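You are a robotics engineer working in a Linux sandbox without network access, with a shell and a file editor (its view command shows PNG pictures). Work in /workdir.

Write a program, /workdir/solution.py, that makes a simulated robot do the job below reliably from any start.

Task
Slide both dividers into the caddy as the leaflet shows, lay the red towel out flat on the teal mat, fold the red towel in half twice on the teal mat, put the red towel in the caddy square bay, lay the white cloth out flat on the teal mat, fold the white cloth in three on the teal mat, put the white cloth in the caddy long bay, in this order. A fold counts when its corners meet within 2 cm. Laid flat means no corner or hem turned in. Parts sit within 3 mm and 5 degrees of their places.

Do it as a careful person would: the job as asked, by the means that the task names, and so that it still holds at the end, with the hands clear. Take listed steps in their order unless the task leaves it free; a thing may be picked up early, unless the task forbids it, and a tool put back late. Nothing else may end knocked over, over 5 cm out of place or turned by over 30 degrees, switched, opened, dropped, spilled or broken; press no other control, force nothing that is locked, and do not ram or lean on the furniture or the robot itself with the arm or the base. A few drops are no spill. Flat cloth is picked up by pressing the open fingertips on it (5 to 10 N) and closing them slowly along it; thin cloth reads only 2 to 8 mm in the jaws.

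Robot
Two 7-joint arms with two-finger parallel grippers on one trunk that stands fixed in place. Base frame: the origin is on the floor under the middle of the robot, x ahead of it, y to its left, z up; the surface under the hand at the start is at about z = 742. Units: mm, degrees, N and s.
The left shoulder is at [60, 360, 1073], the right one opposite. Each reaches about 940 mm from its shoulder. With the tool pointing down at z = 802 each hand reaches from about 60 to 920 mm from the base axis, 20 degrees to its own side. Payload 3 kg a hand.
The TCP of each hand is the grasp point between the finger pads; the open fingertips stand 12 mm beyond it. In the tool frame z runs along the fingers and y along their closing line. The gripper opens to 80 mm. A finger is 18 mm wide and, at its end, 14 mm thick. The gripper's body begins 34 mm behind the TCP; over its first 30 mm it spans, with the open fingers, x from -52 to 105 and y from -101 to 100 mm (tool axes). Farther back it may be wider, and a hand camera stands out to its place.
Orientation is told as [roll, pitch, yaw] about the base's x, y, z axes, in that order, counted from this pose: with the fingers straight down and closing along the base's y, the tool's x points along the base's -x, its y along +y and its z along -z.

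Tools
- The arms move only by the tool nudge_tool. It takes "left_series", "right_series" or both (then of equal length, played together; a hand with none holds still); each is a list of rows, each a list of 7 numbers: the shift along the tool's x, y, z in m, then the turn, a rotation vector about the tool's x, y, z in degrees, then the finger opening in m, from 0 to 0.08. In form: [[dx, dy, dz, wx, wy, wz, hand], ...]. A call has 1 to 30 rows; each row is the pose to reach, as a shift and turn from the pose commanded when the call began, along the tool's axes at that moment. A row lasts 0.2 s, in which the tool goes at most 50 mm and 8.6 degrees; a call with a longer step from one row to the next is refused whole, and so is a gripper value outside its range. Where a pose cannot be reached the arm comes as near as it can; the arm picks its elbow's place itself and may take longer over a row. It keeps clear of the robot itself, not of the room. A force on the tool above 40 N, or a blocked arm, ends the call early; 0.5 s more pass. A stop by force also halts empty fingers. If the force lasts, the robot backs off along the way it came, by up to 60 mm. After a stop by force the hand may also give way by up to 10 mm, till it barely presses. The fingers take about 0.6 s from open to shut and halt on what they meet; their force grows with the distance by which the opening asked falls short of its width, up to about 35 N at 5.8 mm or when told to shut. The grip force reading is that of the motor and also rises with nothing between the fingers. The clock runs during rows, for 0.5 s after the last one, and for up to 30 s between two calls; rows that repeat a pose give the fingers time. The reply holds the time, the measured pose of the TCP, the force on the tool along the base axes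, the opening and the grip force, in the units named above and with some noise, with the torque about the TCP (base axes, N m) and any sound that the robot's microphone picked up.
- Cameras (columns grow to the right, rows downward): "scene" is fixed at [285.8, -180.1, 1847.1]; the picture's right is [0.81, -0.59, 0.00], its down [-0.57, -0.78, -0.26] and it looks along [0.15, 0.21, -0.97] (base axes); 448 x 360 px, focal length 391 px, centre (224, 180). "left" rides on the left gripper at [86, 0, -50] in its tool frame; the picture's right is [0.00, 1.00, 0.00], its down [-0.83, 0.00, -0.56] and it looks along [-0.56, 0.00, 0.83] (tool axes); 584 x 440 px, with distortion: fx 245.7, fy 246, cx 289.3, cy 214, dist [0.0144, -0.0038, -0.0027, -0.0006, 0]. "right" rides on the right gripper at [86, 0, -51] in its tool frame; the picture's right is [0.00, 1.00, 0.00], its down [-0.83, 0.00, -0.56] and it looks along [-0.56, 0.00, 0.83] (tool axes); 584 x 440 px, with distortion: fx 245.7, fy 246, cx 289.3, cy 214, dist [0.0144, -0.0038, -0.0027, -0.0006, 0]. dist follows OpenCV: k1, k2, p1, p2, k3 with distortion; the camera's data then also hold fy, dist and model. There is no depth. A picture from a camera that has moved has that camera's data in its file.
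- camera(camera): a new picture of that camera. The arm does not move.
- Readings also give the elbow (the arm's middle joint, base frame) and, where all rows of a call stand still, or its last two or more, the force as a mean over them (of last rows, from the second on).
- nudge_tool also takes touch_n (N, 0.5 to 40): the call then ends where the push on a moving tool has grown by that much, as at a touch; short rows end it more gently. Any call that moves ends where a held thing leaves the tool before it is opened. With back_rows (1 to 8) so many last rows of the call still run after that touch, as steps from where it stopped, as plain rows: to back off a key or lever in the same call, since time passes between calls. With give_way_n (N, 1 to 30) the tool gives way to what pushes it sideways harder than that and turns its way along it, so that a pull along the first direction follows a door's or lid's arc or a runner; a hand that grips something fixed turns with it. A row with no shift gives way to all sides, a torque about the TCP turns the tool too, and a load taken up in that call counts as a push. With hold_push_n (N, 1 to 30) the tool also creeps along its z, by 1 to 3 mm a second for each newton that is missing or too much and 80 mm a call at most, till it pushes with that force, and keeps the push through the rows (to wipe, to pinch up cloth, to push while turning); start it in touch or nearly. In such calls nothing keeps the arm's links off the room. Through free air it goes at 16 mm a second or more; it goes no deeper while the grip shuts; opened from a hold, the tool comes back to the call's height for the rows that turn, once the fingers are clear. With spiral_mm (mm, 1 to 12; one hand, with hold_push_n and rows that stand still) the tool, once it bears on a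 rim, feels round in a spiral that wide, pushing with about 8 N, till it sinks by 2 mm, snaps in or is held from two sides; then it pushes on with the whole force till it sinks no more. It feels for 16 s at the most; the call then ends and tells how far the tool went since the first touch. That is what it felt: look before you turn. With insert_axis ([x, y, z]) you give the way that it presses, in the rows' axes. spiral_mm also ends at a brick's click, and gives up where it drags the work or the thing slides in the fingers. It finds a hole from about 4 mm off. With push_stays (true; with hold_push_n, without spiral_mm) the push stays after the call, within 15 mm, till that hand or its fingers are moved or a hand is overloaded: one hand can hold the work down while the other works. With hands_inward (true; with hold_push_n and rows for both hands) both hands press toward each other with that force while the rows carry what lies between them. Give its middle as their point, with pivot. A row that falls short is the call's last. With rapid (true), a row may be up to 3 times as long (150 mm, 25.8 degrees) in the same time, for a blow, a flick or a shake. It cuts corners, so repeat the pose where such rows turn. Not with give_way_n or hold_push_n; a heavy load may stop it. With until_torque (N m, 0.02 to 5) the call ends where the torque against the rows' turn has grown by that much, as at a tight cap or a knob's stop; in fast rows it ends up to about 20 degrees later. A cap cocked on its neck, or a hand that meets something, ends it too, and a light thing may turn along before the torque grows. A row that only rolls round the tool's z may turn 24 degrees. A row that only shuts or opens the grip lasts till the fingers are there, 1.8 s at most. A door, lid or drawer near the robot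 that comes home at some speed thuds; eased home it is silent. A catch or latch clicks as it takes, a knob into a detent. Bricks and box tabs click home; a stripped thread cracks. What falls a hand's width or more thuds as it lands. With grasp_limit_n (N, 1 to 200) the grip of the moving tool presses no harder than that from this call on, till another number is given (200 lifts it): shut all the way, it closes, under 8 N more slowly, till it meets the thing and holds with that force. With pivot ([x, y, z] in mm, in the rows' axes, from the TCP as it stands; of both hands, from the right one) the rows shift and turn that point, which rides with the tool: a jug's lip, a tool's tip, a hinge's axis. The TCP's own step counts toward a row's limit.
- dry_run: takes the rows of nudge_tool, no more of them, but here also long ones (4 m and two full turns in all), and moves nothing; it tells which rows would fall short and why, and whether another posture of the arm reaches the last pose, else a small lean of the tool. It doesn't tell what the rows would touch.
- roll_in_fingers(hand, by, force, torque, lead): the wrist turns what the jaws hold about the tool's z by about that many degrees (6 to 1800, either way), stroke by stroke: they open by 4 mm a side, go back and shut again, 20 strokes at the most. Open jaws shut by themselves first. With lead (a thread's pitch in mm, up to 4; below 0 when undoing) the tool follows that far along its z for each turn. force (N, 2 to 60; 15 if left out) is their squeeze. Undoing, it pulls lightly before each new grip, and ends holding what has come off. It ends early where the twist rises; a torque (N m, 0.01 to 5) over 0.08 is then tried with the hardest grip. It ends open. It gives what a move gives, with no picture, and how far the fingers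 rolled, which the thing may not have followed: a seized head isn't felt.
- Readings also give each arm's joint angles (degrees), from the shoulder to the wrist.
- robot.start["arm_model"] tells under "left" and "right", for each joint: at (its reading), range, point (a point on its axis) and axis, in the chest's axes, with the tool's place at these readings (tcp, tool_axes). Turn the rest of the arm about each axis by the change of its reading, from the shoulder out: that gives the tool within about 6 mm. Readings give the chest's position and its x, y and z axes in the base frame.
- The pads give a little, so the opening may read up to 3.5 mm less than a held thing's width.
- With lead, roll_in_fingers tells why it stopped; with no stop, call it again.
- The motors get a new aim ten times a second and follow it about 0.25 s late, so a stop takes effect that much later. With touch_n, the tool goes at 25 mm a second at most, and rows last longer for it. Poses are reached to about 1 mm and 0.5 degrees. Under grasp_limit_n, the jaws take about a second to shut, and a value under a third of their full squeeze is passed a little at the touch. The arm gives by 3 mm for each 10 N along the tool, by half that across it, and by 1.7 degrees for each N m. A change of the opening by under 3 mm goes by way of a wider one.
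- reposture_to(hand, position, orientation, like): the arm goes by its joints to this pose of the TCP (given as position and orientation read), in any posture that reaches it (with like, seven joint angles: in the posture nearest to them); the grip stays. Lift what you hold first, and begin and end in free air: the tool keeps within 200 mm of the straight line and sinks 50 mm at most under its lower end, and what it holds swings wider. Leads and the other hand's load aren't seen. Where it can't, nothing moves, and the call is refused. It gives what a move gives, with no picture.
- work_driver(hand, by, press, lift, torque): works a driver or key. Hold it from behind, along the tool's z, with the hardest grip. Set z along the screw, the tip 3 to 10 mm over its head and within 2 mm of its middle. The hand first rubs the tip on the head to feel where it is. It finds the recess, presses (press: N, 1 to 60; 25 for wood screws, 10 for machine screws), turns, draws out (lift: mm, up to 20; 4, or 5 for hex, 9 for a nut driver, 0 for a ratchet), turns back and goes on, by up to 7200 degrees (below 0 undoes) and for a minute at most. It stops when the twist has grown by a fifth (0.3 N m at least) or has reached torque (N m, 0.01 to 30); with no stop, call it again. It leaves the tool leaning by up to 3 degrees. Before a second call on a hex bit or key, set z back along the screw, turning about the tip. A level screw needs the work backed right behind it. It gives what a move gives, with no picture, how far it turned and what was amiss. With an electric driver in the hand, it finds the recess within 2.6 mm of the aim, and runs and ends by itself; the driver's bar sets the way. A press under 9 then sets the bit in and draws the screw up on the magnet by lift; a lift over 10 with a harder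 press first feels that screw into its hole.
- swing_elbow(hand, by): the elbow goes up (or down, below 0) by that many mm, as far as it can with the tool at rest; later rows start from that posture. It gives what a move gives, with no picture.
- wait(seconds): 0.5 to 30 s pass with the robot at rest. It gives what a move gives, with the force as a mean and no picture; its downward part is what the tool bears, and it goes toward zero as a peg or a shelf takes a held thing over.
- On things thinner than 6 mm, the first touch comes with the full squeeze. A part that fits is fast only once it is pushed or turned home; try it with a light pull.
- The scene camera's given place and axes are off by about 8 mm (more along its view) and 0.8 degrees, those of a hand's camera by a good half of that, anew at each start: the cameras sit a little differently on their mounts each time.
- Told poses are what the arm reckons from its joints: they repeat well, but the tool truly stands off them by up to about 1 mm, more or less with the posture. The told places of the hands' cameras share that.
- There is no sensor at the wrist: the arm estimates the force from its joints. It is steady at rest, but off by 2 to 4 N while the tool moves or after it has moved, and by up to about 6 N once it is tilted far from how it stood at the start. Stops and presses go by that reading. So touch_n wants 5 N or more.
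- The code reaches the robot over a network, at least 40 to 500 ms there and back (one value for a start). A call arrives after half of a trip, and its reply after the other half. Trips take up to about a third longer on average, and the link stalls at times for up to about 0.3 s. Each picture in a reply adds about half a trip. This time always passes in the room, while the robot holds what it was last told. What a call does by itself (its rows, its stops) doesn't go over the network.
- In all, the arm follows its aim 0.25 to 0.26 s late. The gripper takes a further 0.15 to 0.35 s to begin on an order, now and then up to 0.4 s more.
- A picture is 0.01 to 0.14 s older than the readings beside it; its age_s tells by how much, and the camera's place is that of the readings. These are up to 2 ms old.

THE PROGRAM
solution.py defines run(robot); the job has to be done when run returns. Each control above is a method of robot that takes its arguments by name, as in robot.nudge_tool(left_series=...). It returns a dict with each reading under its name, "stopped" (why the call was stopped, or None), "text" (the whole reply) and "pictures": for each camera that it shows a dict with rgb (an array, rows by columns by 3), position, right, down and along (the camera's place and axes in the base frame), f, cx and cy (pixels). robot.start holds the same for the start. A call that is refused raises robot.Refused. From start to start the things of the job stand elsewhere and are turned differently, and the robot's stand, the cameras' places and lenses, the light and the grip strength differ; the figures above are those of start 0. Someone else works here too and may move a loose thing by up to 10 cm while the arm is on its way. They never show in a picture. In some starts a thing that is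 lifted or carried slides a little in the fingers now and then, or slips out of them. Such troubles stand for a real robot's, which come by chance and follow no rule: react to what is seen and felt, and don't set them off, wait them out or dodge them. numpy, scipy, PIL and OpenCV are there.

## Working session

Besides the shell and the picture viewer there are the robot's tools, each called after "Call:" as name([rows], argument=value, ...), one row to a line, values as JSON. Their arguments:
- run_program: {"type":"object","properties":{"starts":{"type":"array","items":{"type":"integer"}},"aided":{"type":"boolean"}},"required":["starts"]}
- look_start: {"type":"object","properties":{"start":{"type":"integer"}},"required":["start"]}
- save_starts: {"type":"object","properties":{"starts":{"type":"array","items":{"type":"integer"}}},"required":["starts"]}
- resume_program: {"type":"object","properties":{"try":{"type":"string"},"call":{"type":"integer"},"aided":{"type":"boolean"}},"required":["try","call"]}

Start 0 reads:
time: 0.0
left_position: [440.7, 390.9, 1061.3]
left_orientation: [0.0, 0.1, 0.0]
left_wrist_force: [0.0, 0.0, 0.0]
left_moment: [0.0, 0.0, 0.0]
left_grip_width: 80.0
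left_grasp_force: 0.0
left_joint angles: [-6.1, -28.7, 1.4, 148.8, 0.8, 59.9, -5.3]
left_elbow: [-18.8, 350.1, 1390.0]
right_position: [482.9, -54.1, 1009.8]
right_orientation: [0.0, -0.1, -0.1]
right_wrist_force: [0.0, 0.0, 0.0]
right_moment: [0.0, 0.0, 0.0]
right_grip_width: 80.0
right_grasp_force: 0.0
right_joint angles: [28.3, -0.3, 7.5, 128.5, 0.0, 51.7, 36.0]
right_elbow: [125.0, -312.1, 1389.0]
chest position: [0.2, 0.0, 1072.9]
chest axes: [[1.0, -0.0002, 0.0], [0.0002, 1.0, 0.0], [0.0, 0.0, 1.0]]
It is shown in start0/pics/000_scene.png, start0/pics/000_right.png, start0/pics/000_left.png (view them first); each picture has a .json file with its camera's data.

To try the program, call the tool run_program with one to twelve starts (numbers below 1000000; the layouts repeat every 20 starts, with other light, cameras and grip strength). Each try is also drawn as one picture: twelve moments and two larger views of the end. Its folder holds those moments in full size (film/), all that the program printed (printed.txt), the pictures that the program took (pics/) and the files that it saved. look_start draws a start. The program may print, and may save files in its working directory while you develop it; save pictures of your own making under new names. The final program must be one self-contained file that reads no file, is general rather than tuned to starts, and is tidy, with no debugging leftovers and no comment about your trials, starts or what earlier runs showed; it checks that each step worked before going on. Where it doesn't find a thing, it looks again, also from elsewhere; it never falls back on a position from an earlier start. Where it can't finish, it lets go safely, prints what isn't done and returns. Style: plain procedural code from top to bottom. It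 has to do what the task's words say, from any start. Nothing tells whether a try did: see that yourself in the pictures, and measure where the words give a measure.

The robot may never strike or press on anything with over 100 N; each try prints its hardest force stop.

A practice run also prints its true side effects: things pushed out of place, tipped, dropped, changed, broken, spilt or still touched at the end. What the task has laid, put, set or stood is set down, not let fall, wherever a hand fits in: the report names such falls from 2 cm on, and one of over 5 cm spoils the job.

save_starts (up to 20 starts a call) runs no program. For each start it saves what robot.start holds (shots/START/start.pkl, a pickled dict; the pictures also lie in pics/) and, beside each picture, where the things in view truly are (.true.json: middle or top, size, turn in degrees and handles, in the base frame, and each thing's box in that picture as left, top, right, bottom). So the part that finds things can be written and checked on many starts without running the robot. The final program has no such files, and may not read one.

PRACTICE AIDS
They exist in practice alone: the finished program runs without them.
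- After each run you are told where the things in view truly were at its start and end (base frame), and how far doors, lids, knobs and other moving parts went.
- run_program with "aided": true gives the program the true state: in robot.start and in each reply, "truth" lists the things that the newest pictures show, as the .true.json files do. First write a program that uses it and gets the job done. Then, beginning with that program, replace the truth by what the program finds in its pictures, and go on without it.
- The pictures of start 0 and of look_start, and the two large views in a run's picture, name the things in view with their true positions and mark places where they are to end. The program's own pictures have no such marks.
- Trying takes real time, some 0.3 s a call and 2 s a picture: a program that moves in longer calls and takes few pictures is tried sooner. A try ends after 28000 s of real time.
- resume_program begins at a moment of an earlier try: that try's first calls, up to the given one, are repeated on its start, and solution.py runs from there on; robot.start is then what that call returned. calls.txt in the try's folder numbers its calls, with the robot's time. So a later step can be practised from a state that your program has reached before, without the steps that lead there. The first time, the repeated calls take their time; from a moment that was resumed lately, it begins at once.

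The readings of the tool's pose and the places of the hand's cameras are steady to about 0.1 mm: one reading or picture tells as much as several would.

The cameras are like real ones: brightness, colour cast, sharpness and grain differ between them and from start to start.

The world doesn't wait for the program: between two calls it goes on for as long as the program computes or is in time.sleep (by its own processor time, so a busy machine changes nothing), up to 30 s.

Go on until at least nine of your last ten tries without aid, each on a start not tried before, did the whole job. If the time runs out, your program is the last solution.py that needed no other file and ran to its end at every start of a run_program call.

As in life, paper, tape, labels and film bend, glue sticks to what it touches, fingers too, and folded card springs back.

```bash
cd /workdir; ls -laR . | head -50; nproc; free -g; python3 -c "import numpy, scipy, cv2, PIL; print(numpy.__version__, scipy.__version__, cv2.__version__, PIL.__version__)"; cat start0/pics/*.json
```

```text
.:
total 16
drwxr-xr-x  4 agent agent 4096 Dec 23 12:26 .
drwxr-xr-x 22 root  root  4096 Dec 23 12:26 ..
drwxr-xr-x  2 agent agent 4096 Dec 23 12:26 pics
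drwxr-xr-x  3 agent agent 4096 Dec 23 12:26 start0

./pics:
total 8
drwxr-xr-x 2 agent agent 4096 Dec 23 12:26 .
drwxr-xr-x 4 agent agent 4096 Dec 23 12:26 ..

./start0:
total 12
drwxr-xr-x 3 agent agent 4096 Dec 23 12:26 .
drwxr-xr-x 4 agent agent 4096 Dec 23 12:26 ..
drwxr-xr-x 2 agent agent 4096 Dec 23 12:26 pics

./start0/pics:
total 912
drwxr-xr-x 2 agent agent   4096 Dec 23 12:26 .
drwxr-xr-x 3 agent agent   4096 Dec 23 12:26 ..
-rw-r--r-- 1 agent agent    274 Jan  1  1970 000_left.json
-rw-r--r-- 1 agent agent 310633 Jan  1  1970 000_left.png
-rw-r--r-- 1 agent agent    275 Jan  1  1970 000_right.json
-rw-r--r-- 1 agent agent 353937 Jan  1  1970 000_right.png
-rw-r--r-- 1 agent agent    197 Jan  1  1970 000_scene.json
-rw-r--r-- 1 agent agent 245349 Jan  1  1970 000_scene.png
2
               total        used        free      shared  buff/cache   available
Mem:               3           0           3           0           0           3
Swap:              0           0           0
2.3.5 1.16.1 4.12.0 12.3.0
{"position": [354.3, 390.8, 1111.0], "right": [0.0003, 1.0, -0.0015], "down": [0.8275, 0.0007, 0.5614], "along": [0.5614, -0.0015, -0.8275], "f": 245.7, "cx": 289.3, "cy": 214.0, "fy": 246.0, "dist": [0.0144, -0.0038, -0.0027, -0.0006, 0], "model": "radial", "age_s": 0.031}{"position": [397.1, -54.7, 1060.8], "right": [0.0017, 1.0, -0.0019], "down": [0.8262, -0.0003, 0.5635], "along": [0.5635, -0.0024, -0.8262], "f": 245.7, "cx": 289.3, "cy": 214.0, "fy": 246.0, "dist": [0.0144, -0.0038, -0.0027, -0.0006, 0], "model": "radial", "age_s": 0.047}{"position": [285.8, -180.1, 1847.1], "right": [0.8099, -0.5866, 0.0], "down": [-0.5669, -0.7826, -0.2572], "along": [0.1509, 0.2083, -0.9664], "f": 391.0, "cx": 224.0, "cy": 180.0, "age_s": 0.087}
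```

View /workdir/start0/pics/000_scene.png

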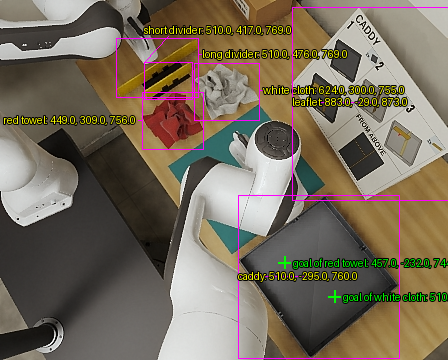

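View /workdir/start0/pics/000_right.png

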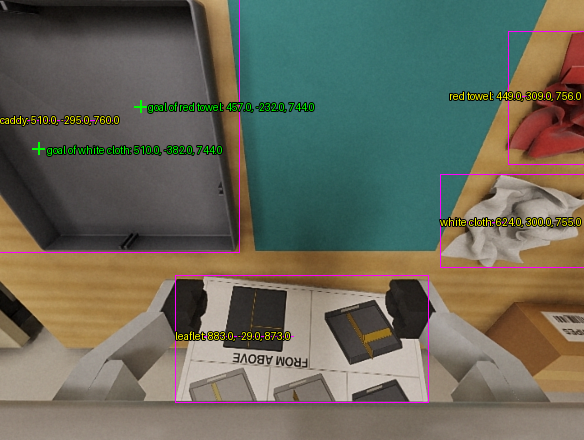

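View /workdir/start0/pics/000_left.png

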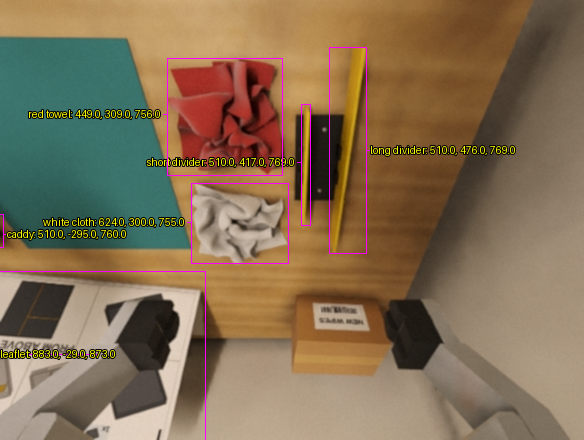

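Call:
save_starts(starts=[0,1,2,3,4,5,6,7,8,9,10,11,12,13,14,15,16,17,18,19])

```text
shots/0: start.pkl, pics/000_scene.true.json, pics/000_right.true.json, pics/000_left.true.json
shots/1: start.pkl, pics/000_scene.true.json, pics/000_right.true.json, pics/000_left.true.json
shots/2: start.pkl, pics/000_scene.true.json, pics/000_right.true.json, pics/000_left.true.json
shots/3: start.pkl, pics/000_scene.true.json, pics/000_right.true.json, pics/000_left.true.json
shots/4: start.pkl, pics/000_scene.true.json, pics/000_right.true.json, pics/000_left.true.json
shots/5: start.pkl, pics/000_scene.true.json, pics/000_right.true.json, pics/000_left.true.json
shots/6: start.pkl, pics/000_scene.true.json, pics/000_right.true.json, pics/000_left.true.json
shots/7: start.pkl, pics/000_scene.true.json, pics/000_right.true.json, pics/000_left.true.json
shots/8: start.pkl, pics/000_scene.true.json, pics/000_right.true.json, pics/000_left.true.json
shots/9: start.pkl, pics/000_scene.true.json, pics/000_right.true.json, pics/000_left.true.json
shots/10: start.pkl, pics/000_scene.true.json, pics/000_right.true.json, pics/000_left.true.json
shots/11: start.pkl, pics/000_scene.true.json, pics/000_right.true.json, pics/000_left.true.json
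shots/12: start.pkl, pics/000_scene.true.json, pics/000_right.true.json, pics/000_left.true.json
shots/13: start.pkl, pics/000_scene.true.json, pics/000_right.true.json, pics/000_left.true.json
shots/14: start.pkl, pics/000_scene.true.json, pics/000_right.true.json, pics/000_left.true.json
shots/15: start.pkl, pics/000_scene.true.json, pics/000_right.true.json, pics/000_left.true.json
shots/16: start.pkl, pics/000_scene.true.json, pics/000_right.true.json, pics/000_left.true.json
shots/17: start.pkl, pics/000_scene.true.json, pics/000_right.true.json, pics/000_left.true.json
shots/18: start.pkl, pics/000_scene.true.json, pics/000_right.true.json, pics/000_left.true.json
shots/19: start.pkl, pics/000_scene.true.json, pics/000_right.true.json, pics/000_left.true.json
```

```bash
cd /workdir; ls shots/0 shots/0/pics; cat shots/0/pics/000_scene.true.json; echo; cat shots/0/pics/000_left.true.json; echo; python3 -c "
import pickle
s=pickle.load(open('shots/0/start.pkl','rb'))
for k,v in s.items():
    if k=='pictures':
        for c,p in v.items(): print(c,{a:(b if a!='rgb' else b.shape) for a,b in p.items()})
    else: print(k,repr(v))
"
```

```text
shots/0:
pics
start.pkl

shots/0/pics:
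000_left.json
000_left.png
000_left.true.json
000_right.json
000_right.png
000_right.true.json
000_scene.json
000_scene.png
000_scene.true.json
{"time_s": 0.0, "things": [{"name": "long divider", "centre": [510.0, 476.0, 769.0], "size": [11.0, 294.0, 50.0], "yaw": -90.0, "tilt": 0, "foot_top_z": [744.0, 794.0], "box": [116, 38, 198, 97]}, {"name": "short divider", "centre": [510.0, 417.0, 769.0], "size": [4.0, 168.0, 50.0], "yaw": -90.0, "tilt": 0, "foot_top_z": [744.0, 794.0], "box": [144, 62, 192, 99]}, {"name": "red towel", "centre": [449.0, 309.0, 756.0], "corners": [[533.0, 359.0, 741.0], [382.0, 377.0, 753.0], [386.0, 242.0, 742.0], [508.0, 230.0, 749.0]], "top_z": 790.0, "own_corners": [[382.0, 377.0, 753.0], [386.0, 242.0, 742.0], [508.0, 230.0, 749.0], [533.0, 359.0, 741.0]], "lies_open": 0.31, "box": [142, 92, 203, 149]}, {"name": "teal mat", "top": [525.0, 40.0, 742.0], "size": [320.0, 340.0], "yaw": -90.0}, {"name": "caddy square bay", "top": [457.0, -232.0, 744.0], "size": [170.0, 191.0], "yaw": -90.0}, {"name": "white cloth", "centre": [624.0, 300.0, 755.0], "corners": [[681.0, 391.0, 741.0], [575.0, 381.0, 741.0], [546.0, 240.0, 746.0], [705.0, 211.0, 741.0]], "top_z": 792.0, "own_corners": [[575.0, 381.0, 741.0], [577.0, 242.0, 741.0], [705.0, 211.0, 741.0], [681.0, 391.0, 741.0]], "lies_open": 0.36, "box": [194, 63, 259, 120]}, {"name": "caddy long bay", "top": [510.0, -382.0, 744.0], "size": [122.0, 296.0], "yaw": -90.0}, {"name": "caddy", "centre": [510.0, -295.0, 760.0], "size": [304.0, 304.0, 40.0], "yaw": -90.0, "tilt": 0, "foot_top_z": [740.0, 780.0], "box": [238, 195, 399, 358]}, {"name": "leaflet", "centre": [883.0, -29.0, 873.0], "size": [420.0, 193.0, 265.0], "yaw": -98.0, "tilt": 0, "foot_top_z": [740.0, 1005.0], "box": [292, 7, 448, 200]}]}
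{"time_s": 0.0, "things": [{"name": "long divider", "centre": [510.0, 476.0, 769.0], "size": [11.0, 294.0, 50.0], "yaw": -90.0, "tilt": 0, "foot_top_z": [744.0, 794.0], "box": [329, 47, 366, 253]}, {"name": "short divider", "centre": [510.0, 417.0, 769.0], "size": [4.0, 168.0, 50.0], "yaw": -90.0, "tilt": 0, "foot_top_z": [744.0, 794.0], "box": [301, 104, 310, 225]}, {"name": "red towel", "centre": [449.0, 309.0, 756.0], "corners": [[533.0, 359.0, 741.0], [382.0, 377.0, 753.0], [386.0, 242.0, 742.0], [508.0, 230.0, 749.0]], "top_z": 790.0, "own_corners": [[382.0, 377.0, 753.0], [386.0, 242.0, 742.0], [508.0, 230.0, 749.0], [533.0, 359.0, 741.0]], "lies_open": 0.31, "box": [167, 58, 282, 175]}, {"name": "teal mat", "top": [525.0, 40.0, 742.0], "size": [320.0, 340.0], "yaw": -90.0}, {"name": "caddy square bay", "top": [457.0, -232.0, 744.0], "size": [170.0, 191.0], "yaw": -90.0}, {"name": "white cloth", "centre": [624.0, 300.0, 755.0], "corners": [[681.0, 391.0, 741.0], [575.0, 381.0, 741.0], [546.0, 240.0, 746.0], [705.0, 211.0, 741.0]], "top_z": 792.0, "own_corners": [[575.0, 381.0, 741.0], [577.0, 242.0, 741.0], [705.0, 211.0, 741.0], [681.0, 391.0, 741.0]], "lies_open": 0.36, "box": [191, 183, 288, 263]}, {"name": "caddy long bay", "top": [510.0, -382.0, 744.0], "size": [122.0, 296.0], "yaw": -90.0}, {"name": "caddy", "centre": [510.0, -295.0, 760.0], "size": [304.0, 304.0, 40.0], "yaw": -90.0, "tilt": 0, "foot_top_z": [740.0, 780.0], "box": [-14, 214, 3, 247]}, {"name": "leaflet", "centre": [883.0, -29.0, 873.0], "size": [420.0, 193.0, 265.0], "yaw": -98.0, "tilt": 0, "foot_top_z": [740.0, 1005.0], "box": [-13, 271, 205, 441]}]}
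stopped None
text 'time: 0.0\nleft_position: [440.7, 390.9, 1061.3]\nleft_orientation: [0.0, 0.1, 0.0]\nleft_wrist_force: [0.0, 0.0, 0.0]\nleft_moment: [0.0, 0.0, 0.0]\nleft_grip_width: 80.0\nleft_grasp_force: 0.0\nleft_joint angles: [-6.1, -28.7, 1.4, 148.8, 0.8, 59.9, -5.3]\nleft_elbow: [-18.8, 350.1, 1390.0]\nright_position: [482.9, -54.1, 1009.8]\nright_orientation: [0.0, -0.1, -0.1]\nright_wrist_force: [0.0, 0.0, 0.0]\nright_moment: [0.0, 0.0, 0.0]\nright_grip_width: 80.0\nright_grasp_force: 0.0\nright_joint angles: [28.3, -0.3, 7.5, 128.5, 0.0, 51.7, 36.0]\nright_elbow: [125.0, -312.1, 1389.0]\nchest position: [0.2, 0.0, 1072.9]\nchest axes: [[1.0, -0.0002, 0.0], [0.0002, 1.0, 0.0], [0.0, 0.0, 1.0]]'
time 0.0
left_position [440.7, 390.9, 1061.3]
left_orientation [0.0, 0.1, 0.0]
left_wrist_force [0.0, 0.0, 0.0]
left_moment [0.0, 0.0, 0.0]
left_grip_width 80.0
left_grasp_force 0.0
left_joint angles [-6.1, -28.7, 1.4, 148.8, 0.8, 59.9, -5.3]
left_elbow [-18.8, 350.1, 1390.0]
right_position [482.9, -54.1, 1009.8]
right_orientation [0.0, -0.1, -0.1]
right_wrist_force [0.0, 0.0, 0.0]
right_moment [0.0, 0.0, 0.0]
right_grip_width 80.0
right_grasp_force 0.0
right_joint angles [28.3, -0.3, 7.5, 128.5, 0.0, 51.7, 36.0]
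right_elbow [125.0, -312.1, 1389.0]
chest position [0.2, 0.0, 1072.9]
chest axes [[1.0, -0.0002, 0.0], [0.0002, 1.0, 0.0], [0.0, 0.0, 1.0]]
scene {'position': array([ 285.8, -180.1, 1847.1]), 'right': array([ 0.8099, -0.5866,  0.    ]), 'down': array([-0.5669, -0.7826, -0.2572]), 'along': array([ 0.1509,  0.2083, -0.9664]), 'f': 391.0, 'cx': 224.0, 'cy': 180.0, 'age_s': 0.087, 'rgb': (360, 448, 3)}
right {'position': array([ 397.1,  -54.7, 1060.8]), 'right': array([ 0.0017,  1.    , -0.0019]), 'down': array([ 8.262e-01, -3.000e-04,  5.635e-01]), 'along': array([ 0.5635, -0.0024, -0.8262]), 'f': 245.7, 'cx': 289.3, 'cy': 214.0, 'fy': 246.0, 'dist': array([ 0.0144, -0.0038, -0.0027, -0.0006,  0.    ]), 'model': 'radial', 'age_s': 0.047, 'rgb': (440, 584, 3)}
left {'position': array([ 354.3,  390.8, 1111. ]), 'right': array([ 3.0e-04,  1.0e+00, -1.5e-03]), 'down': array([8.275e-01, 7.000e-04, 5.614e-01]), 'along': array([ 0.5614, -0.0015, -0.8275]), 'f': 245.7, 'cx': 289.3, 'cy': 214.0, 'fy': 246.0, 'dist': array([ 0.0144, -0.0038, -0.0027, -0.0006,  0.    ]), 'model': 'radial', 'age_s': 0.031, 'rgb': (440, 584, 3)}
arm_model {'left': {'at': [-6.13, -28.72, 1.39, 148.84, 0.78, 59.94, -5.29], 'range': [[-164.0, 164.0], [-99.0, 99.0], [-164.0, 164.0], [6.0, 174.0], [-164.0, 164.0], [-33.0, 179.0], [-209.0, 119.0]], 'point': [[60.0, 360.0, 0.0], [60.0, 360.0, 0.0], [-91.0, 343.8, 277.1], [-18.9, 349.5, 316.8], [353.2, 382.9, 195.4], [353.2, 382.9, 195.4], [440.7, 391.0, 88.3]], 'axis': [[0.0, 0.0, -1.0], [-0.1067, 0.9943, 0.0], [0.4778, 0.0513, -0.877], [-0.0855, 0.9963, 0.0117], [-0.8613, -0.0798, 0.5018], [-0.0924, 0.9957, -0.0002], [0.001, 0.0002, 1.0]], 'slides': [False, False, False, False, False, False, False], 'tcp': [440.6, 391.0, -11.7], 'tool_axes': [[-1.0, -0.0001,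 0.001], [-0.0001, 1.0, -0.0002], [-0.001, -0.0002, -1.0]]}, 'right': {'at': [28.35, -0.29, 7.55, 128.49, -0.03, 51.75, 36.0], 'range': [[-164.0, 164.0], [-99.0, 99.0], [-164.0, 164.0], [6.0, 174.0], [-164.0, 164.0], [-33.0, 179.0], [-209.0, 119.0]], 'point': [[60.0, -360.0, 0.0], [60.0, -360.0, 0.0], [58.6, -360.8, 316.0], [125.4, -312.4, 316.4], [411.3, -105.7, 143.7], [411.3, -105.7, 143.7], [482.7, -54.1, 36.8]], 'axis': [[0.0, 0.0, 1.0], [-0.4748, 0.8801, 0.0], [-0.0045, -0.0024, 1.0], [-0.5863, 0.8101, -0.0007], [0.6368, 0.4604, -0.6185], [-0.5866, 0.8099, -0.0011], [0.0013, -0.0005, -1.0]], 'slides': [False, False, False, False, False, False, False], 'tcp': [482.8, -54.1, -63.2], 'tool_axes': [[-1.0, 0.0015, -0.0013], [0.0015, 1.0, -0.0005], [0.0013, -0.0005, -1.0]]}}
```

```bash
cd /workdir; mkdir -p v; python3 -c "
import pickle,numpy as np,cv2
for nm,rng in (('a',range(0,12)),('b',range(12,20))):
    ims=[]
    for i in rng:
        s=pickle.load(open(f'shots/{i}/start.pkl','rb'))
        im=s['pictures']['scene']['rgb'][:,:,::-1].copy()
        cv2.putText(im,str(i),(5,25),0,1,(0,255,0),2)
        ims.append(im)
    rows=[np.hstack(ims[j:j+4]) for j in range(0,len(ims),4)]
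    cv2.imwrite(f'v/scenes_{nm}.png',np.vstack(rows))
"
```

```text
(no output)
```

View /workdir/v/scenes_a.png

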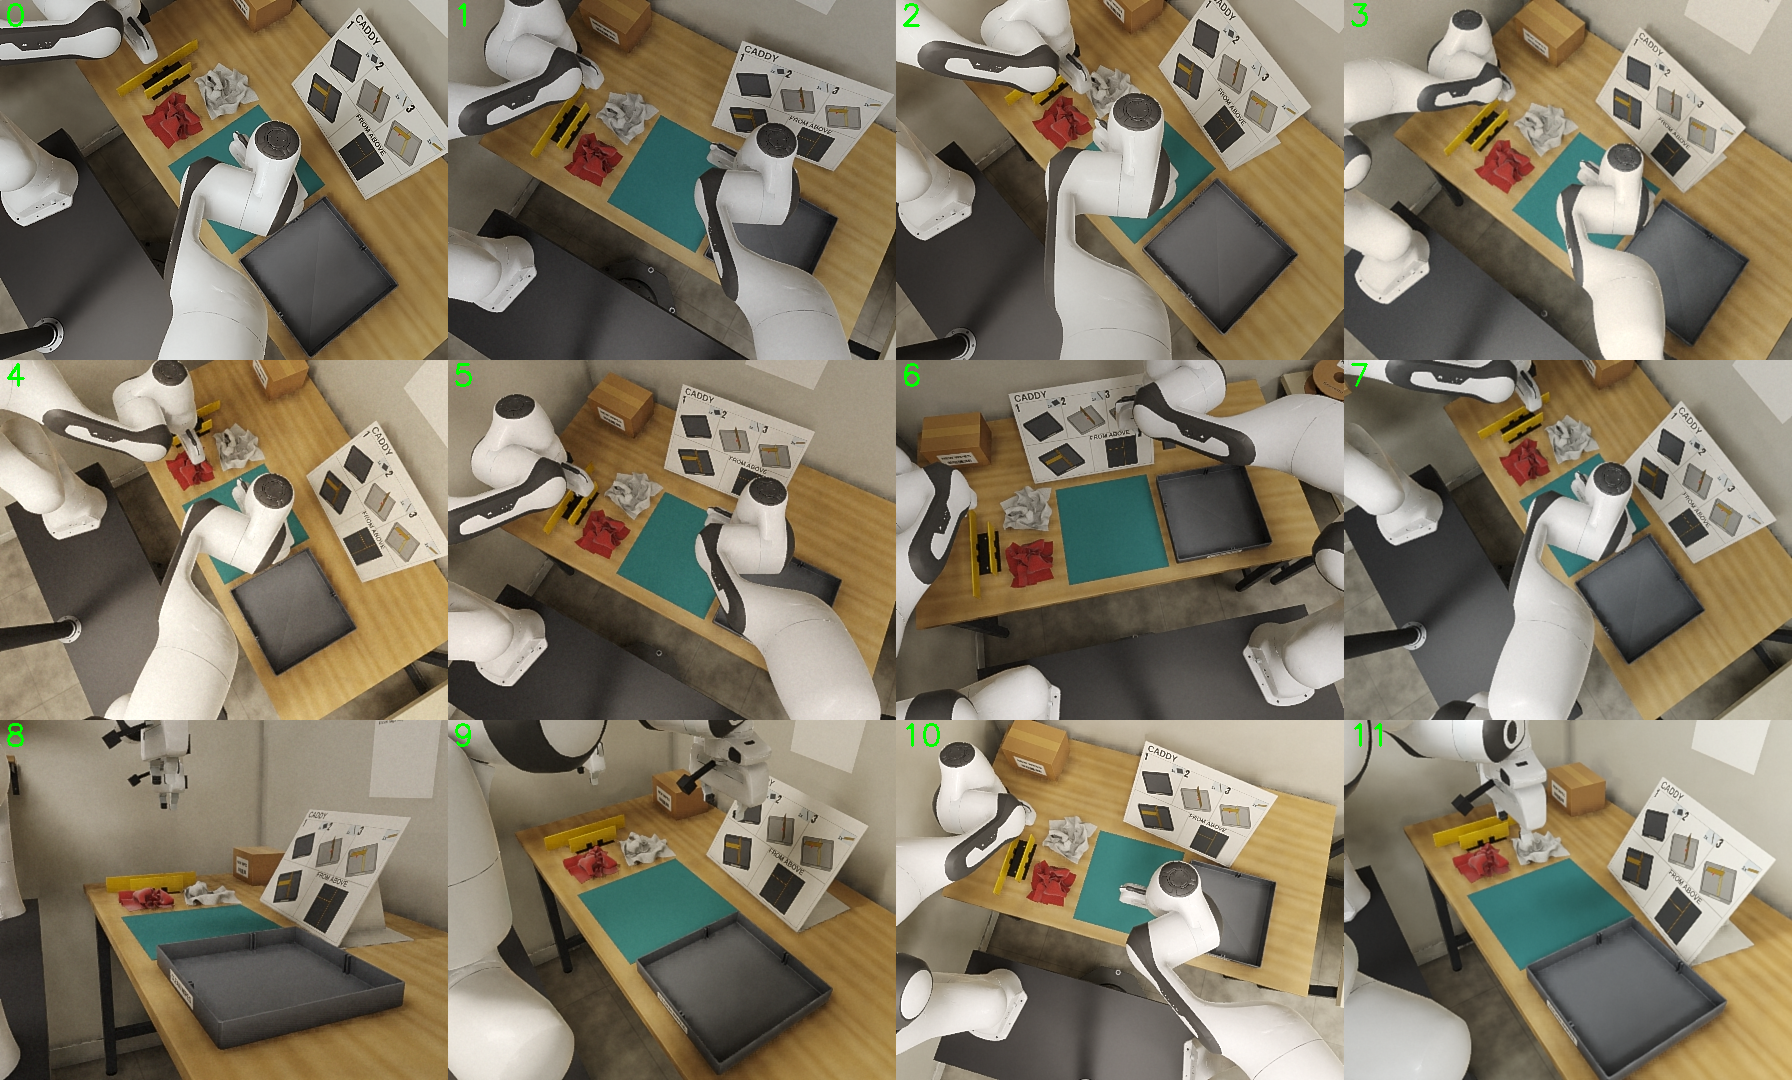

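View /workdir/v/scenes_b.png

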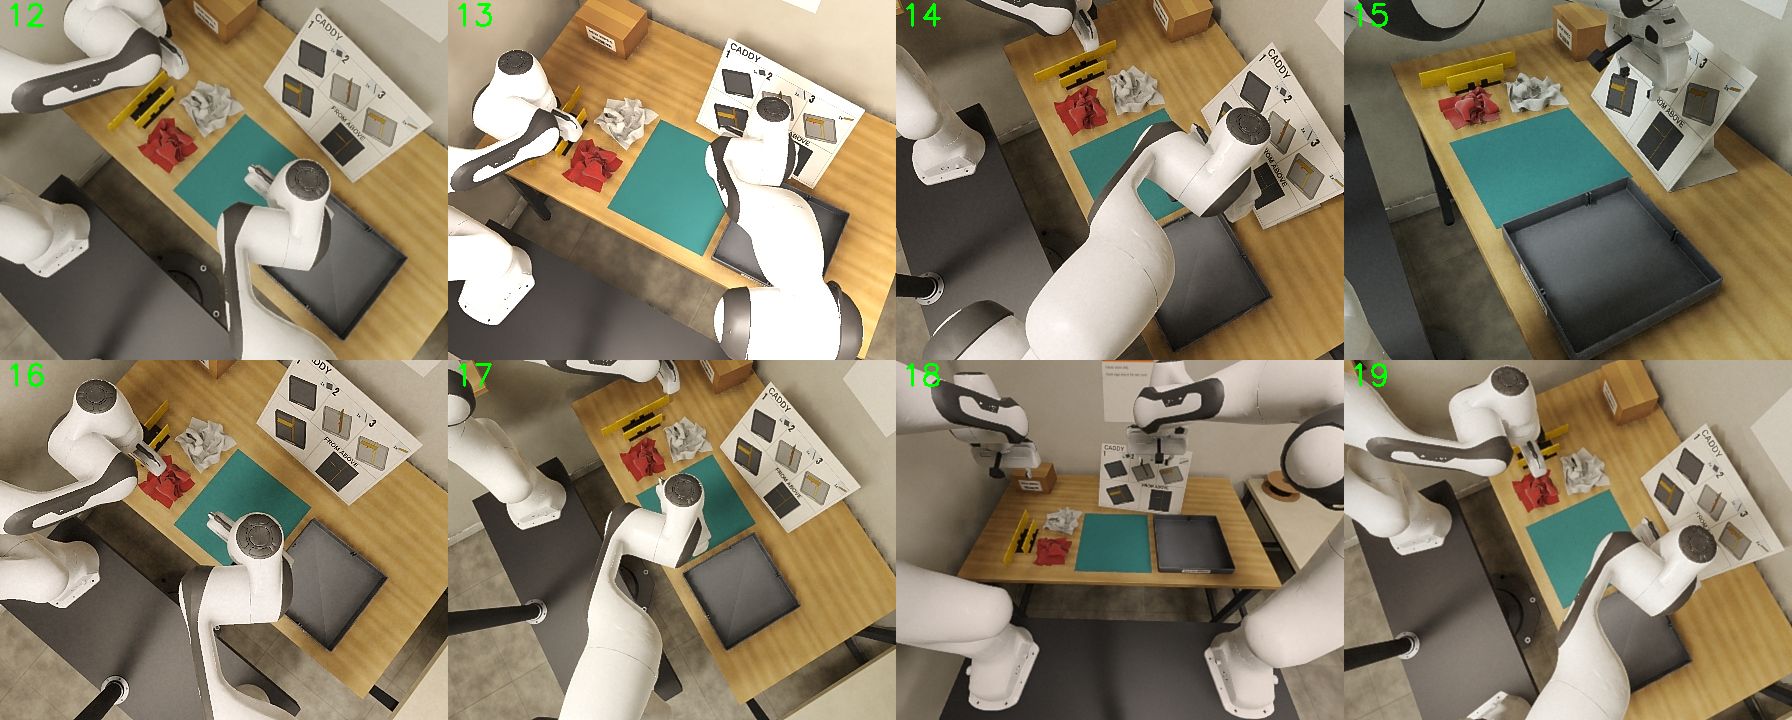

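```bash
cd /workdir; python3 -c "
import pickle,json,numpy as np
for i in range(20):
    s=pickle.load(open(f'shots/{i}/start.pkl','rb'))
    T={}
    for c in ('scene','left','right'):
        try:
            for t in json.load(open(f'shots/{i}/pics/000_{c}.true.json'))['things']: T[t['name']]=t
        except Exception as e: print(e)
    print('==',i,'L',s['left_position'],s['left_orientation'],'R',s['right_position'],s['right_orientation'],'chest',s['chest position'])
    o=[]
    for n in sorted(T):
        t=T[n]
        o.append(f\"{n}:{[int(v) for v in t.get('centre',t.get('top'))]} {[int(v) for v in t.get('size',[])]} {t.get('yaw','')}{t.get('lies_open','')}\")
    print('   ',' | '.join(o))
"
```

```text
== 0 L [440.7, 390.9, 1061.3] [0.0, 0.1, 0.0] R [482.9, -54.1, 1009.8] [0.0, -0.1, -0.1] chest [0.2, 0.0, 1072.9]
    caddy:[510, -295, 760] [304, 304, 40] -90.0 | caddy long bay:[510, -382, 744] [122, 296] -90.0 | caddy square bay:[457, -232, 744] [170, 191] -90.0 | leaflet:[883, -29, 873] [420, 193, 265] -98.0 | long divider:[510, 476, 769] [11, 294, 50] -90.0 | red towel:[449, 309, 756] [] 0.31 | short divider:[510, 417, 769] [4, 168, 50] -90.0 | teal mat:[525, 40, 742] [320, 340] -90.0 | white cloth:[624, 300, 755] [] 0.36
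== 1 L [567.7, 380.4, 1040.0] [0.0, 0.0, 0.0] R [558.8, -120.7, 1001.8] [0.0, -0.1, 0.0] chest [0.1, -0.1, 1072.9]
    caddy:[510, -295, 760] [304, 304, 40] -90.0 | caddy long bay:[510, -382, 744] [122, 296] -90.0 | caddy square bay:[458, -232, 744] [170, 191] -90.0 | leaflet:[869, -161, 873] [420, 193, 265] -82.0 | long divider:[510, 476, 769] [11, 294, 50] -90.0 | red towel:[449, 310, 756] [] 0.31 | short divider:[510, 417, 769] [4, 168, 50] -90.0 | stock carton:[915, 500, 795] [190, 140, 110] -94.0 | teal mat:[525, 40, 742] [320, 340] -90.0 | white cloth:[624, 300, 755] [] 0.36
== 2 L [484.6, 297.8, 989.7] [0.0, -0.1, 0.0] R [409.2, -33.4, 1062.1] [0.0, 0.0, 0.0] chest [-0.1, 0.1, 1072.8]
    caddy:[510, -295, 760] [304, 304, 40] -90.0 | caddy long bay:[510, -382, 744] [122, 296] -90.0 | caddy square bay:[458, -232, 744] [170, 191] -90.0 | long divider:[510, 476, 769] [11, 294, 50] -90.0 | red towel:[449, 310, 756] [] 0.31 | short divider:[510, 417, 769] [4, 168, 50] -90.0 | teal mat:[525, 40, 742] [320, 340] -90.0 | white cloth:[624, 300, 755] [] 0.36
== 3 L [543.4, 417.4, 992.3] [0.0, 0.0, -0.1] R [481.3, -61.7, 1011.0] [0.0, 0.0, 0.0] chest [0.1, 0.2, 1073.0]
    caddy:[510, -295, 760] [304, 304, 40] -90.0 | caddy long bay:[510, -382, 744] [122, 296] -90.0 | caddy square bay:[457, -232, 744] [170, 191] -90.0 | leaflet:[865, 2, 873] [420, 193, 265] -102.0 | long divider:[510, 476, 769] [11, 294, 50] -90.0 | red towel:[449, 309, 756] [] 0.31 | short divider:[510, 417, 769] [4, 168, 50] -90.0 | stock carton:[915, 500, 795] [190, 140, 110] -94.0 | teal mat:[525, 40, 742] [320, 340] -90.0 | white cloth:[624, 300, 755] [] 0.36
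== 4 L [444.5, 288.9, 980.6] [0.0, 0.0, 0.1] R [482.6, -48.0, 1041.8] [0.0, 0.0, -0.1] chest [0.1, 0.2, 1073.2]
    caddy:[510, -295, 760] [304, 304, 40] -90.0 | caddy long bay:[510, -382, 744] [122, 296] -90.0 | caddy square bay:[458, -232, 744] [170, 191] -90.0 | long divider:[510, 476, 769] [11, 294, 50] -90.0 | red towel:[449, 310, 756] [] 0.31 | short divider:[510, 417, 769] [4, 168, 50] -90.0 | teal mat:[525, 40, 742] [320, 340] -90.0 | white cloth:[624, 300, 755] [] 0.36
== 5 L [448.1, 360.9, 1049.0] [0.0, 0.0, 0.0] R [538.0, -112.3, 989.2] [0.0, 0.0, 0.0] chest [0.0, -0.2, 1072.8]
    caddy:[510, -295, 760] [304, 304, 40] -90.0 | caddy long bay:[510, -382, 744] [122, 296] -90.0 | caddy square bay:[458, -232, 744] [170, 191] -90.0 | leaflet:[880, 42, 873] [420, 193, 265] -87.0 | long divider:[510, 476, 769] [11, 294, 50] -90.0 | red towel:[449, 310, 756] [] 0.31 | short divider:[510, 417, 769] [4, 168, 50] -90.0 | teal mat:[525, 40, 742] [320, 340] -90.0 | white cloth:[624, 300, 755] [] 0.36
== 6 L [492.8, 434.7, 1067.6] [0.0, -0.1, 0.0] R [621.3, -107.8, 1082.1] [0.0, 0.0, -0.1] chest [0.2, 0.2, 1073.0]
    caddy:[510, -295, 760] [304, 304, 40] -90.0 | caddy long bay:[510, -382, 744] [122, 296] -90.0 | caddy square bay:[457, -232, 744] [170, 191] -90.0 | leaflet:[825, 55, 873] [420, 193, 265] -90.0 | long divider:[510, 476, 769] [11, 294, 50] -90.0 | red towel:[449, 309, 756] [] 0.31 | short divider:[510, 417, 769] [4, 168, 50] -90.0 | teal mat:[525, 40, 742] [320, 340] -90.0 | white cloth:[624, 300, 755] [] 0.36
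== 7 L [507.5, 372.0, 1026.2] [0.0, -0.1, 0.0] R [482.2, -53.0, 1015.3] [0.0, 0.0, 0.0] chest [-0.1, 0.0, 1073.0]
    caddy:[510, -295, 760] [304, 304, 40] -90.0 | caddy long bay:[510, -382, 744] [122, 296] -90.0 | caddy square bay:[457, -232, 744] [170, 191] -90.0 | leaflet:[831, -100, 873] [420, 193, 265] -90.0 | long divider:[510, 476, 769] [11, 294, 50] -90.0 | red towel:[449, 309, 756] [] 0.31 | short divider:[510, 417, 769] [4, 168, 50] -90.0 | teal mat:[525, 40, 742] [320, 340] -90.0 | white cloth:[624, 300, 755] [] 0.36
== 8 L [522.2, 314.7, 1016.4] [0.0, 0.0, 0.0] R [407.7, -43.5, 1079.7] [0.1, 0.0, 0.1] chest [0.1, -0.1, 1073.0]
    caddy:[510, -295, 760] [304, 304, 40] -90.0 | caddy long bay:[510, -382, 744] [122, 296] -90.0 | caddy square bay:[458, -232, 744] [170, 191] -90.0 | long divider:[510, 476, 769] [11, 294, 50] -90.0 | red towel:[449, 310, 756] [] 0.31 | short divider:[510, 417, 769] [4, 168, 50] -90.0 | teal mat:[525, 40, 742] [320, 340] -90.0 | white cloth:[624, 300, 755] [] 0.36
== 9 L [492.3, 339.7, 1021.4] [0.0, 0.0, 0.0] R [600.6, -125.3, 1082.4] [0.0, 0.0, 0.0] chest [-0.0, -0.1, 1073.1]
    caddy:[510, -295, 760] [304, 304, 40] -90.0 | caddy long bay:[510, -382, 744] [122, 296] -90.0 | caddy square bay:[457, -232, 744] [170, 191] -90.0 | leaflet:[867, -61, 873] [420, 193, 265] -94.0 | long divider:[510, 476, 769] [11, 294, 50] -90.0 | red towel:[449, 309, 756] [] 0.31 | short divider:[510, 417, 769] [4, 168, 50] -90.0 | teal mat:[525, 40, 742] [320, 340] -90.0 | white cloth:[624, 300, 755] [] 0.36
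== 10 L [548.1, 420.9, 1014.2] [0.0, 0.0, 0.0] R [406.9, -55.6, 1047.4] [0.0, 0.0, 0.0] chest [0.1, 0.0, 1072.9]
    caddy:[510, -295, 760] [304, 304, 40] -90.0 | caddy long bay:[510, -382, 744] [122, 296] -90.0 | caddy square bay:[457, -232, 744] [170, 191] -90.0 | long divider:[510, 476, 769] [11, 294, 50] -90.0 | red towel:[449, 309, 756] [] 0.31 | short divider:[510, 417, 769] [4, 168, 50] -90.0 | stock carton:[915, 500, 795] [190, 140, 110] -94.0 | teal mat:[525, 40, 742] [320, 340] -90.0 | white cloth:[624, 300, 755] [] 0.36
== 11 L [482.6, 345.3, 1042.8] [0.0, 0.0, 0.1] R [408.4, -41.6, 1068.1] [0.0, 0.0, 0.0] chest [0.1, -0.0, 1072.8]
    caddy:[510, -295, 760] [304, 304, 40] -90.0 | caddy long bay:[510, -382, 744] [122, 296] -90.0 | caddy square bay:[458, -232, 744] [170, 191] -90.0 | long divider:[510, 476, 769] [11, 294, 50] -90.0 | red towel:[449, 310, 756] [] 0.31 | short divider:[510, 417, 769] [4, 168, 50] -90.0 | teal mat:[525, 40, 742] [320, 340] -90.0 | white cloth:[624, 300, 755] [] 0.36
== 12 L [538.2, 365.0, 1080.3] [0.0, 0.1, 0.0] R [478.6, -78.6, 1016.0] [0.0, 0.1, -0.1] chest [-0.1, -0.0, 1073.1]
    caddy:[510, -295, 760] [304, 304, 40] -90.0 | caddy long bay:[510, -382, 744] [122, 296] -90.0 | caddy square bay:[457, -232, 744] [170, 191] -90.0 | leaflet:[869, -6, 873] [420, 193, 265] -98.0 | long divider:[510, 476, 769] [11, 294, 50] -90.0 | red towel:[449, 309, 756] [] 0.31 | short divider:[510, 417, 769] [4, 168, 50] -90.0 | teal mat:[525, 40, 742] [320, 340] -90.0 | white cloth:[624, 300, 755] [] 0.36
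== 13 L [399.6, 351.4, 1047.3] [0.0, 0.0, 0.0] R [577.4, -138.1, 985.7] [0.0, 0.0, 0.0] chest [-0.1, 0.2, 1073.0]
    caddy:[510, -295, 760] [304, 304, 40] -90.0 | caddy long bay:[510, -382, 744] [122, 296] -90.0 | caddy square bay:[458, -232, 744] [170, 191] -90.0 | leaflet:[813, -125, 873] [420, 193, 265] -96.0 | long divider:[510, 476, 769] [11, 294, 50] -90.0 | red towel:[449, 310, 756] [] 0.31 | short divider:[510, 417, 769] [4, 168, 50] -90.0 | teal mat:[525, 40, 742] [320, 340] -90.0 | white cloth:[624, 300, 755] [] 0.36
== 14 L [511.2, 396.5, 981.2] [0.0, 0.1, 0.0] R [581.6, -145.9, 1032.3] [0.0, 0.0, 0.0] chest [0.2, 0.0, 1073.1]
    caddy:[510, -295, 760] [304, 304, 40] -90.0 | caddy long bay:[510, -382, 744] [122, 296] -90.0 | caddy square bay:[458, -232, 744] [170, 191] -90.0 | leaflet:[870, -83, 873] [420, 193, 265] -95.0 | long divider:[510, 476, 769] [11, 294, 50] -90.0 | red towel:[449, 310, 756] [] 0.31 | short divider:[510, 417, 769] [4, 168, 50] -90.0 | teal mat:[525, 40, 742] [320, 340] -90.0 | white cloth:[624, 300, 755] [] 0.36
== 15 L [469.8, 300.3, 1062.8] [0.0, -0.1, -0.1] R [667.0, -125.9, 1005.1] [0.0, 0.0, 0.0] chest [-0.0, 0.1, 1073.0]
    caddy:[510, -295, 760] [304, 304, 40] -90.0 | caddy long bay:[510, -382, 744] [122, 296] -90.0 | caddy square bay:[458, -232, 744] [170, 191] -90.0 | leaflet:[851, -3, 873] [420, 193, 265] -96.0 | long divider:[510, 476, 769] [11, 294, 50] -90.0 | red towel:[449, 310, 756] [] 0.31 | short divider:[510, 417, 769] [4, 168, 50] -90.0 | teal mat:[525, 40, 742] [320, 340] -90.0 | white cloth:[624, 300, 755] [] 0.36
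== 16 L [430.6, 339.7, 1015.6] [0.0, 0.1, 0.0] R [409.0, -33.8, 1086.0] [0.0, 0.0, 0.0] chest [0.0, 0.0, 1072.9]
    caddy:[510, -295, 760] [304, 304, 40] -90.0 | caddy long bay:[510, -382, 744] [122, 296] -90.0 | caddy square bay:[458, -232, 744] [170, 191] -90.0 | long divider:[510, 476, 769] [11, 294, 50] -90.0 | red towel:[449, 310, 756] [] 0.31 | short divider:[510, 417, 769] [4, 168, 50] -90.0 | teal mat:[525, 40, 742] [320, 340] -90.0 | white cloth:[624, 300, 755] [] 0.36
== 17 L [574.8, 385.6, 1053.0] [0.0, 0.0, 0.0] R [409.4, -35.6, 1048.1] [0.0, 0.0, -0.1] chest [-0.0, -0.0, 1072.9]
    caddy:[510, -295, 760] [304, 304, 40] -90.0 | caddy long bay:[510, -382, 744] [122, 296] -90.0 | caddy square bay:[458, -232, 744] [170, 191] -90.0 | long divider:[510, 476, 769] [11, 294, 50] -90.0 | red towel:[449, 310, 756] [] 0.31 | short divider:[510, 417, 769] [4, 168, 50] -90.0 | stock carton:[915, 500, 795] [190, 140, 110] -94.0 | teal mat:[525, 40, 742] [320, 340] -90.0 | white cloth:[624, 300, 755] [] 0.36
== 18 L [544.4, 383.7, 1066.9] [0.0, 0.0, 0.1] R [615.1, -102.4, 1083.8] [0.0, 0.0, 0.0] chest [-0.1, -0.1, 1073.0]
    caddy:[510, -295, 760] [304, 304, 40] -90.0 | caddy long bay:[510, -382, 744] [122, 296] -90.0 | caddy square bay:[457, -232, 744] [170, 191] -90.0 | leaflet:[813, -88, 873] [420, 193, 265] -98.0 | long divider:[510, 476, 769] [11, 294, 50] -90.0 | red towel:[449, 309, 756] [] 0.31 | short divider:[510, 417, 769] [4, 168, 50] -90.0 | teal mat:[525, 40, 742] [320, 340] -90.0 | white cloth:[624, 300, 755] [] 0.36
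== 19 L [452.5, 311.0, 1042.3] [0.0, 0.0, 0.0] R [614.8, -114.5, 1047.4] [0.0, 0.0, 0.1] chest [-0.1, 0.1, 1073.1]
    caddy:[510, -295, 760] [304, 304, 40] -90.0 | caddy long bay:[510, -382, 744] [122, 296] -90.0 | caddy square bay:[458, -232, 744] [170, 191] -90.0 | leaflet:[913, -25, 873] [420, 193, 265] -90.0 | long divider:[510, 476, 769] [11, 294, 50] -90.0 | red towel:[449, 310, 756] [] 0.31 | short divider:[510, 417, 769] [4, 168, 50] -90.0 | teal mat:[525, 40, 742] [320, 340] -90.0 | white cloth:[624, 300, 755] [] 0.36
```

```bash
mkdir -p /workdir/dev && cd /workdir/dev && cat > lib0.py <<'EOF'
import math, time, pickle
import numpy as np
import cv2
from scipy.spatial.transform import Rotation as Rot

DOWN = np.diag([-1.0, 1.0, -1.0])
S = {}

def rot(roll=0.0, pitch=0.0, yaw=0.0):
    return Rot.from_euler("xyz", [roll, pitch, yaw], degrees=True).as_matrix() @ DOWN

def begin(robot):
    S["robot"] = robot
    S["last"] = robot.start
    S["aim"] = {}
    for h in ("left", "right"):
        S["aim"][h] = [np.array(robot.start[h + "_position"], float), rot(*robot.start[h + "_orientation"]), float(robot.start[h + "_grip_width"])]

def pos(h): return np.array(S["last"][h + "_position"], float)
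def ori(h): return rot(*S["last"][h + "_orientation"])
def force(h): return np.array(S["last"][h + "_wrist_force"], float)
def width(h): return S["last"][h + "_grip_width"]

def play(paths, **kw):
    """paths: hand -> list of (p,R,g)"""
    n = max(len(v) for v in paths.values())
    for i in range(0, n, 30):
        args = {}
        for h, path in paths.items():
            path = list(path) + [path[-1]] * (n - len(path))
            p0, R0, _ = S["aim"][h]
            rows = []
            for p, R, g in path[i:i + 30]:
                rows.append([*(R0.T @ (p - p0) / 1000), *Rot.from_matrix(R0.T @ R).as_rotvec(degrees=True), g / 1000])
            args[h + "_series"] = [[float(v) for v in r] for r in rows]
            p, R, g = path[i:i + 30][-1]
            S["aim"][h] = [np.array(p, float), R, g]
        r = S["last"] = S["robot"].nudge_tool(**args, **kw)
        if r["stopped"]:
            print("STOP", r["stopped"])
            for h in paths:
                S["aim"][h][0], S["aim"][h][1] = pos(h), ori(h)
            return r
    return r

def seg(a, b, n):
    dv = Rot.from_matrix(a[1].T @ b[1]).as_rotvec()
    return [(a[0] + (b[0] - a[0]) * k / n, a[1] @ Rot.from_rotvec(dv * k / n).as_matrix(), b[2]) for k in range(1, n + 1)]

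def go(step=45, turn=8, hold=0, opts={}, **goals):
    G = {}; n = 1
    for h, g in goals.items():
        a = S["aim"][h]
        g = list(g) + [None] * (3 - len(g))
        b = [a[0] if g[0] is None else np.array(g[0], float), a[1] if g[1] is None else g[1], a[2] if g[2] is None else g[2]]
        G[h] = (a, b)
        n = max(n, math.ceil(np.linalg.norm(b[0] - a[0]) / step), math.ceil(np.degrees(Rot.from_matrix(a[1].T @ b[1]).magnitude()) / turn))
    return play({h: seg(a, b, n) + [b] * hold for h, (a, b) in G.items()}, **opts)

def shot(cam, name=None):
    r = S["robot"].camera(camera=cam)
    p = r["pictures"][cam]
    if name:
        q = dict(p); q["truth"] = r.get("truth"); q["read"] = {k: v for k, v in r.items() if k not in ("pictures", "truth")}
        pickle.dump(q, open(name + ".pkl", "wb"))
    return p

def show(tag=""):
    r = S["last"]
    print(tag, "t=%.1f" % r["time"], *[f"{h[0]}: {r[h+'_position']} {r[h+'_orientation']} F{r[h+'_wrist_force']} w{r[h+'_grip_width']} g{r[h+'_grasp_force']}" for h in ("left", "right")])
EOF
cat > e1.py <<'EOF'
def run(robot):
    begin(robot)
    t=time.time()
    r=go(left=([510,400,1000],rot(0,34,0)), right=([480,-295,1000],rot(0,34,0)))
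    print(r['text']); print(r.keys(), r['pictures'].keys()); print(time.time()-t)
    shot('left','a1'); shot('right','a2'); shot('scene','a3')
    r=go(left=([470,380,880],rot(0,0,0)), right=([620,-30,960],rot(0,-20,0)))
    show()
    shot('left','a4'); shot('right','a5')
    r=go(left=([510,440,880],rot(0,0,90)), right=([600,-330,850],rot(0,0,0)))
    show()
    shot('left','a6'); shot('right','a7')
    r=go(left=([510,470,850],rot(0,0,-90)), right=([570,-220,850],rot(0,0,90)))
    show()
    print(r['text'])
    shot('left','a8'); p=shot('right','a9')
    print(time.time()-t)
    print(robot.camera(camera='scene'))
EOF
cat lib0.py e1.py > ../solution.py
```

```text
(no output)
```

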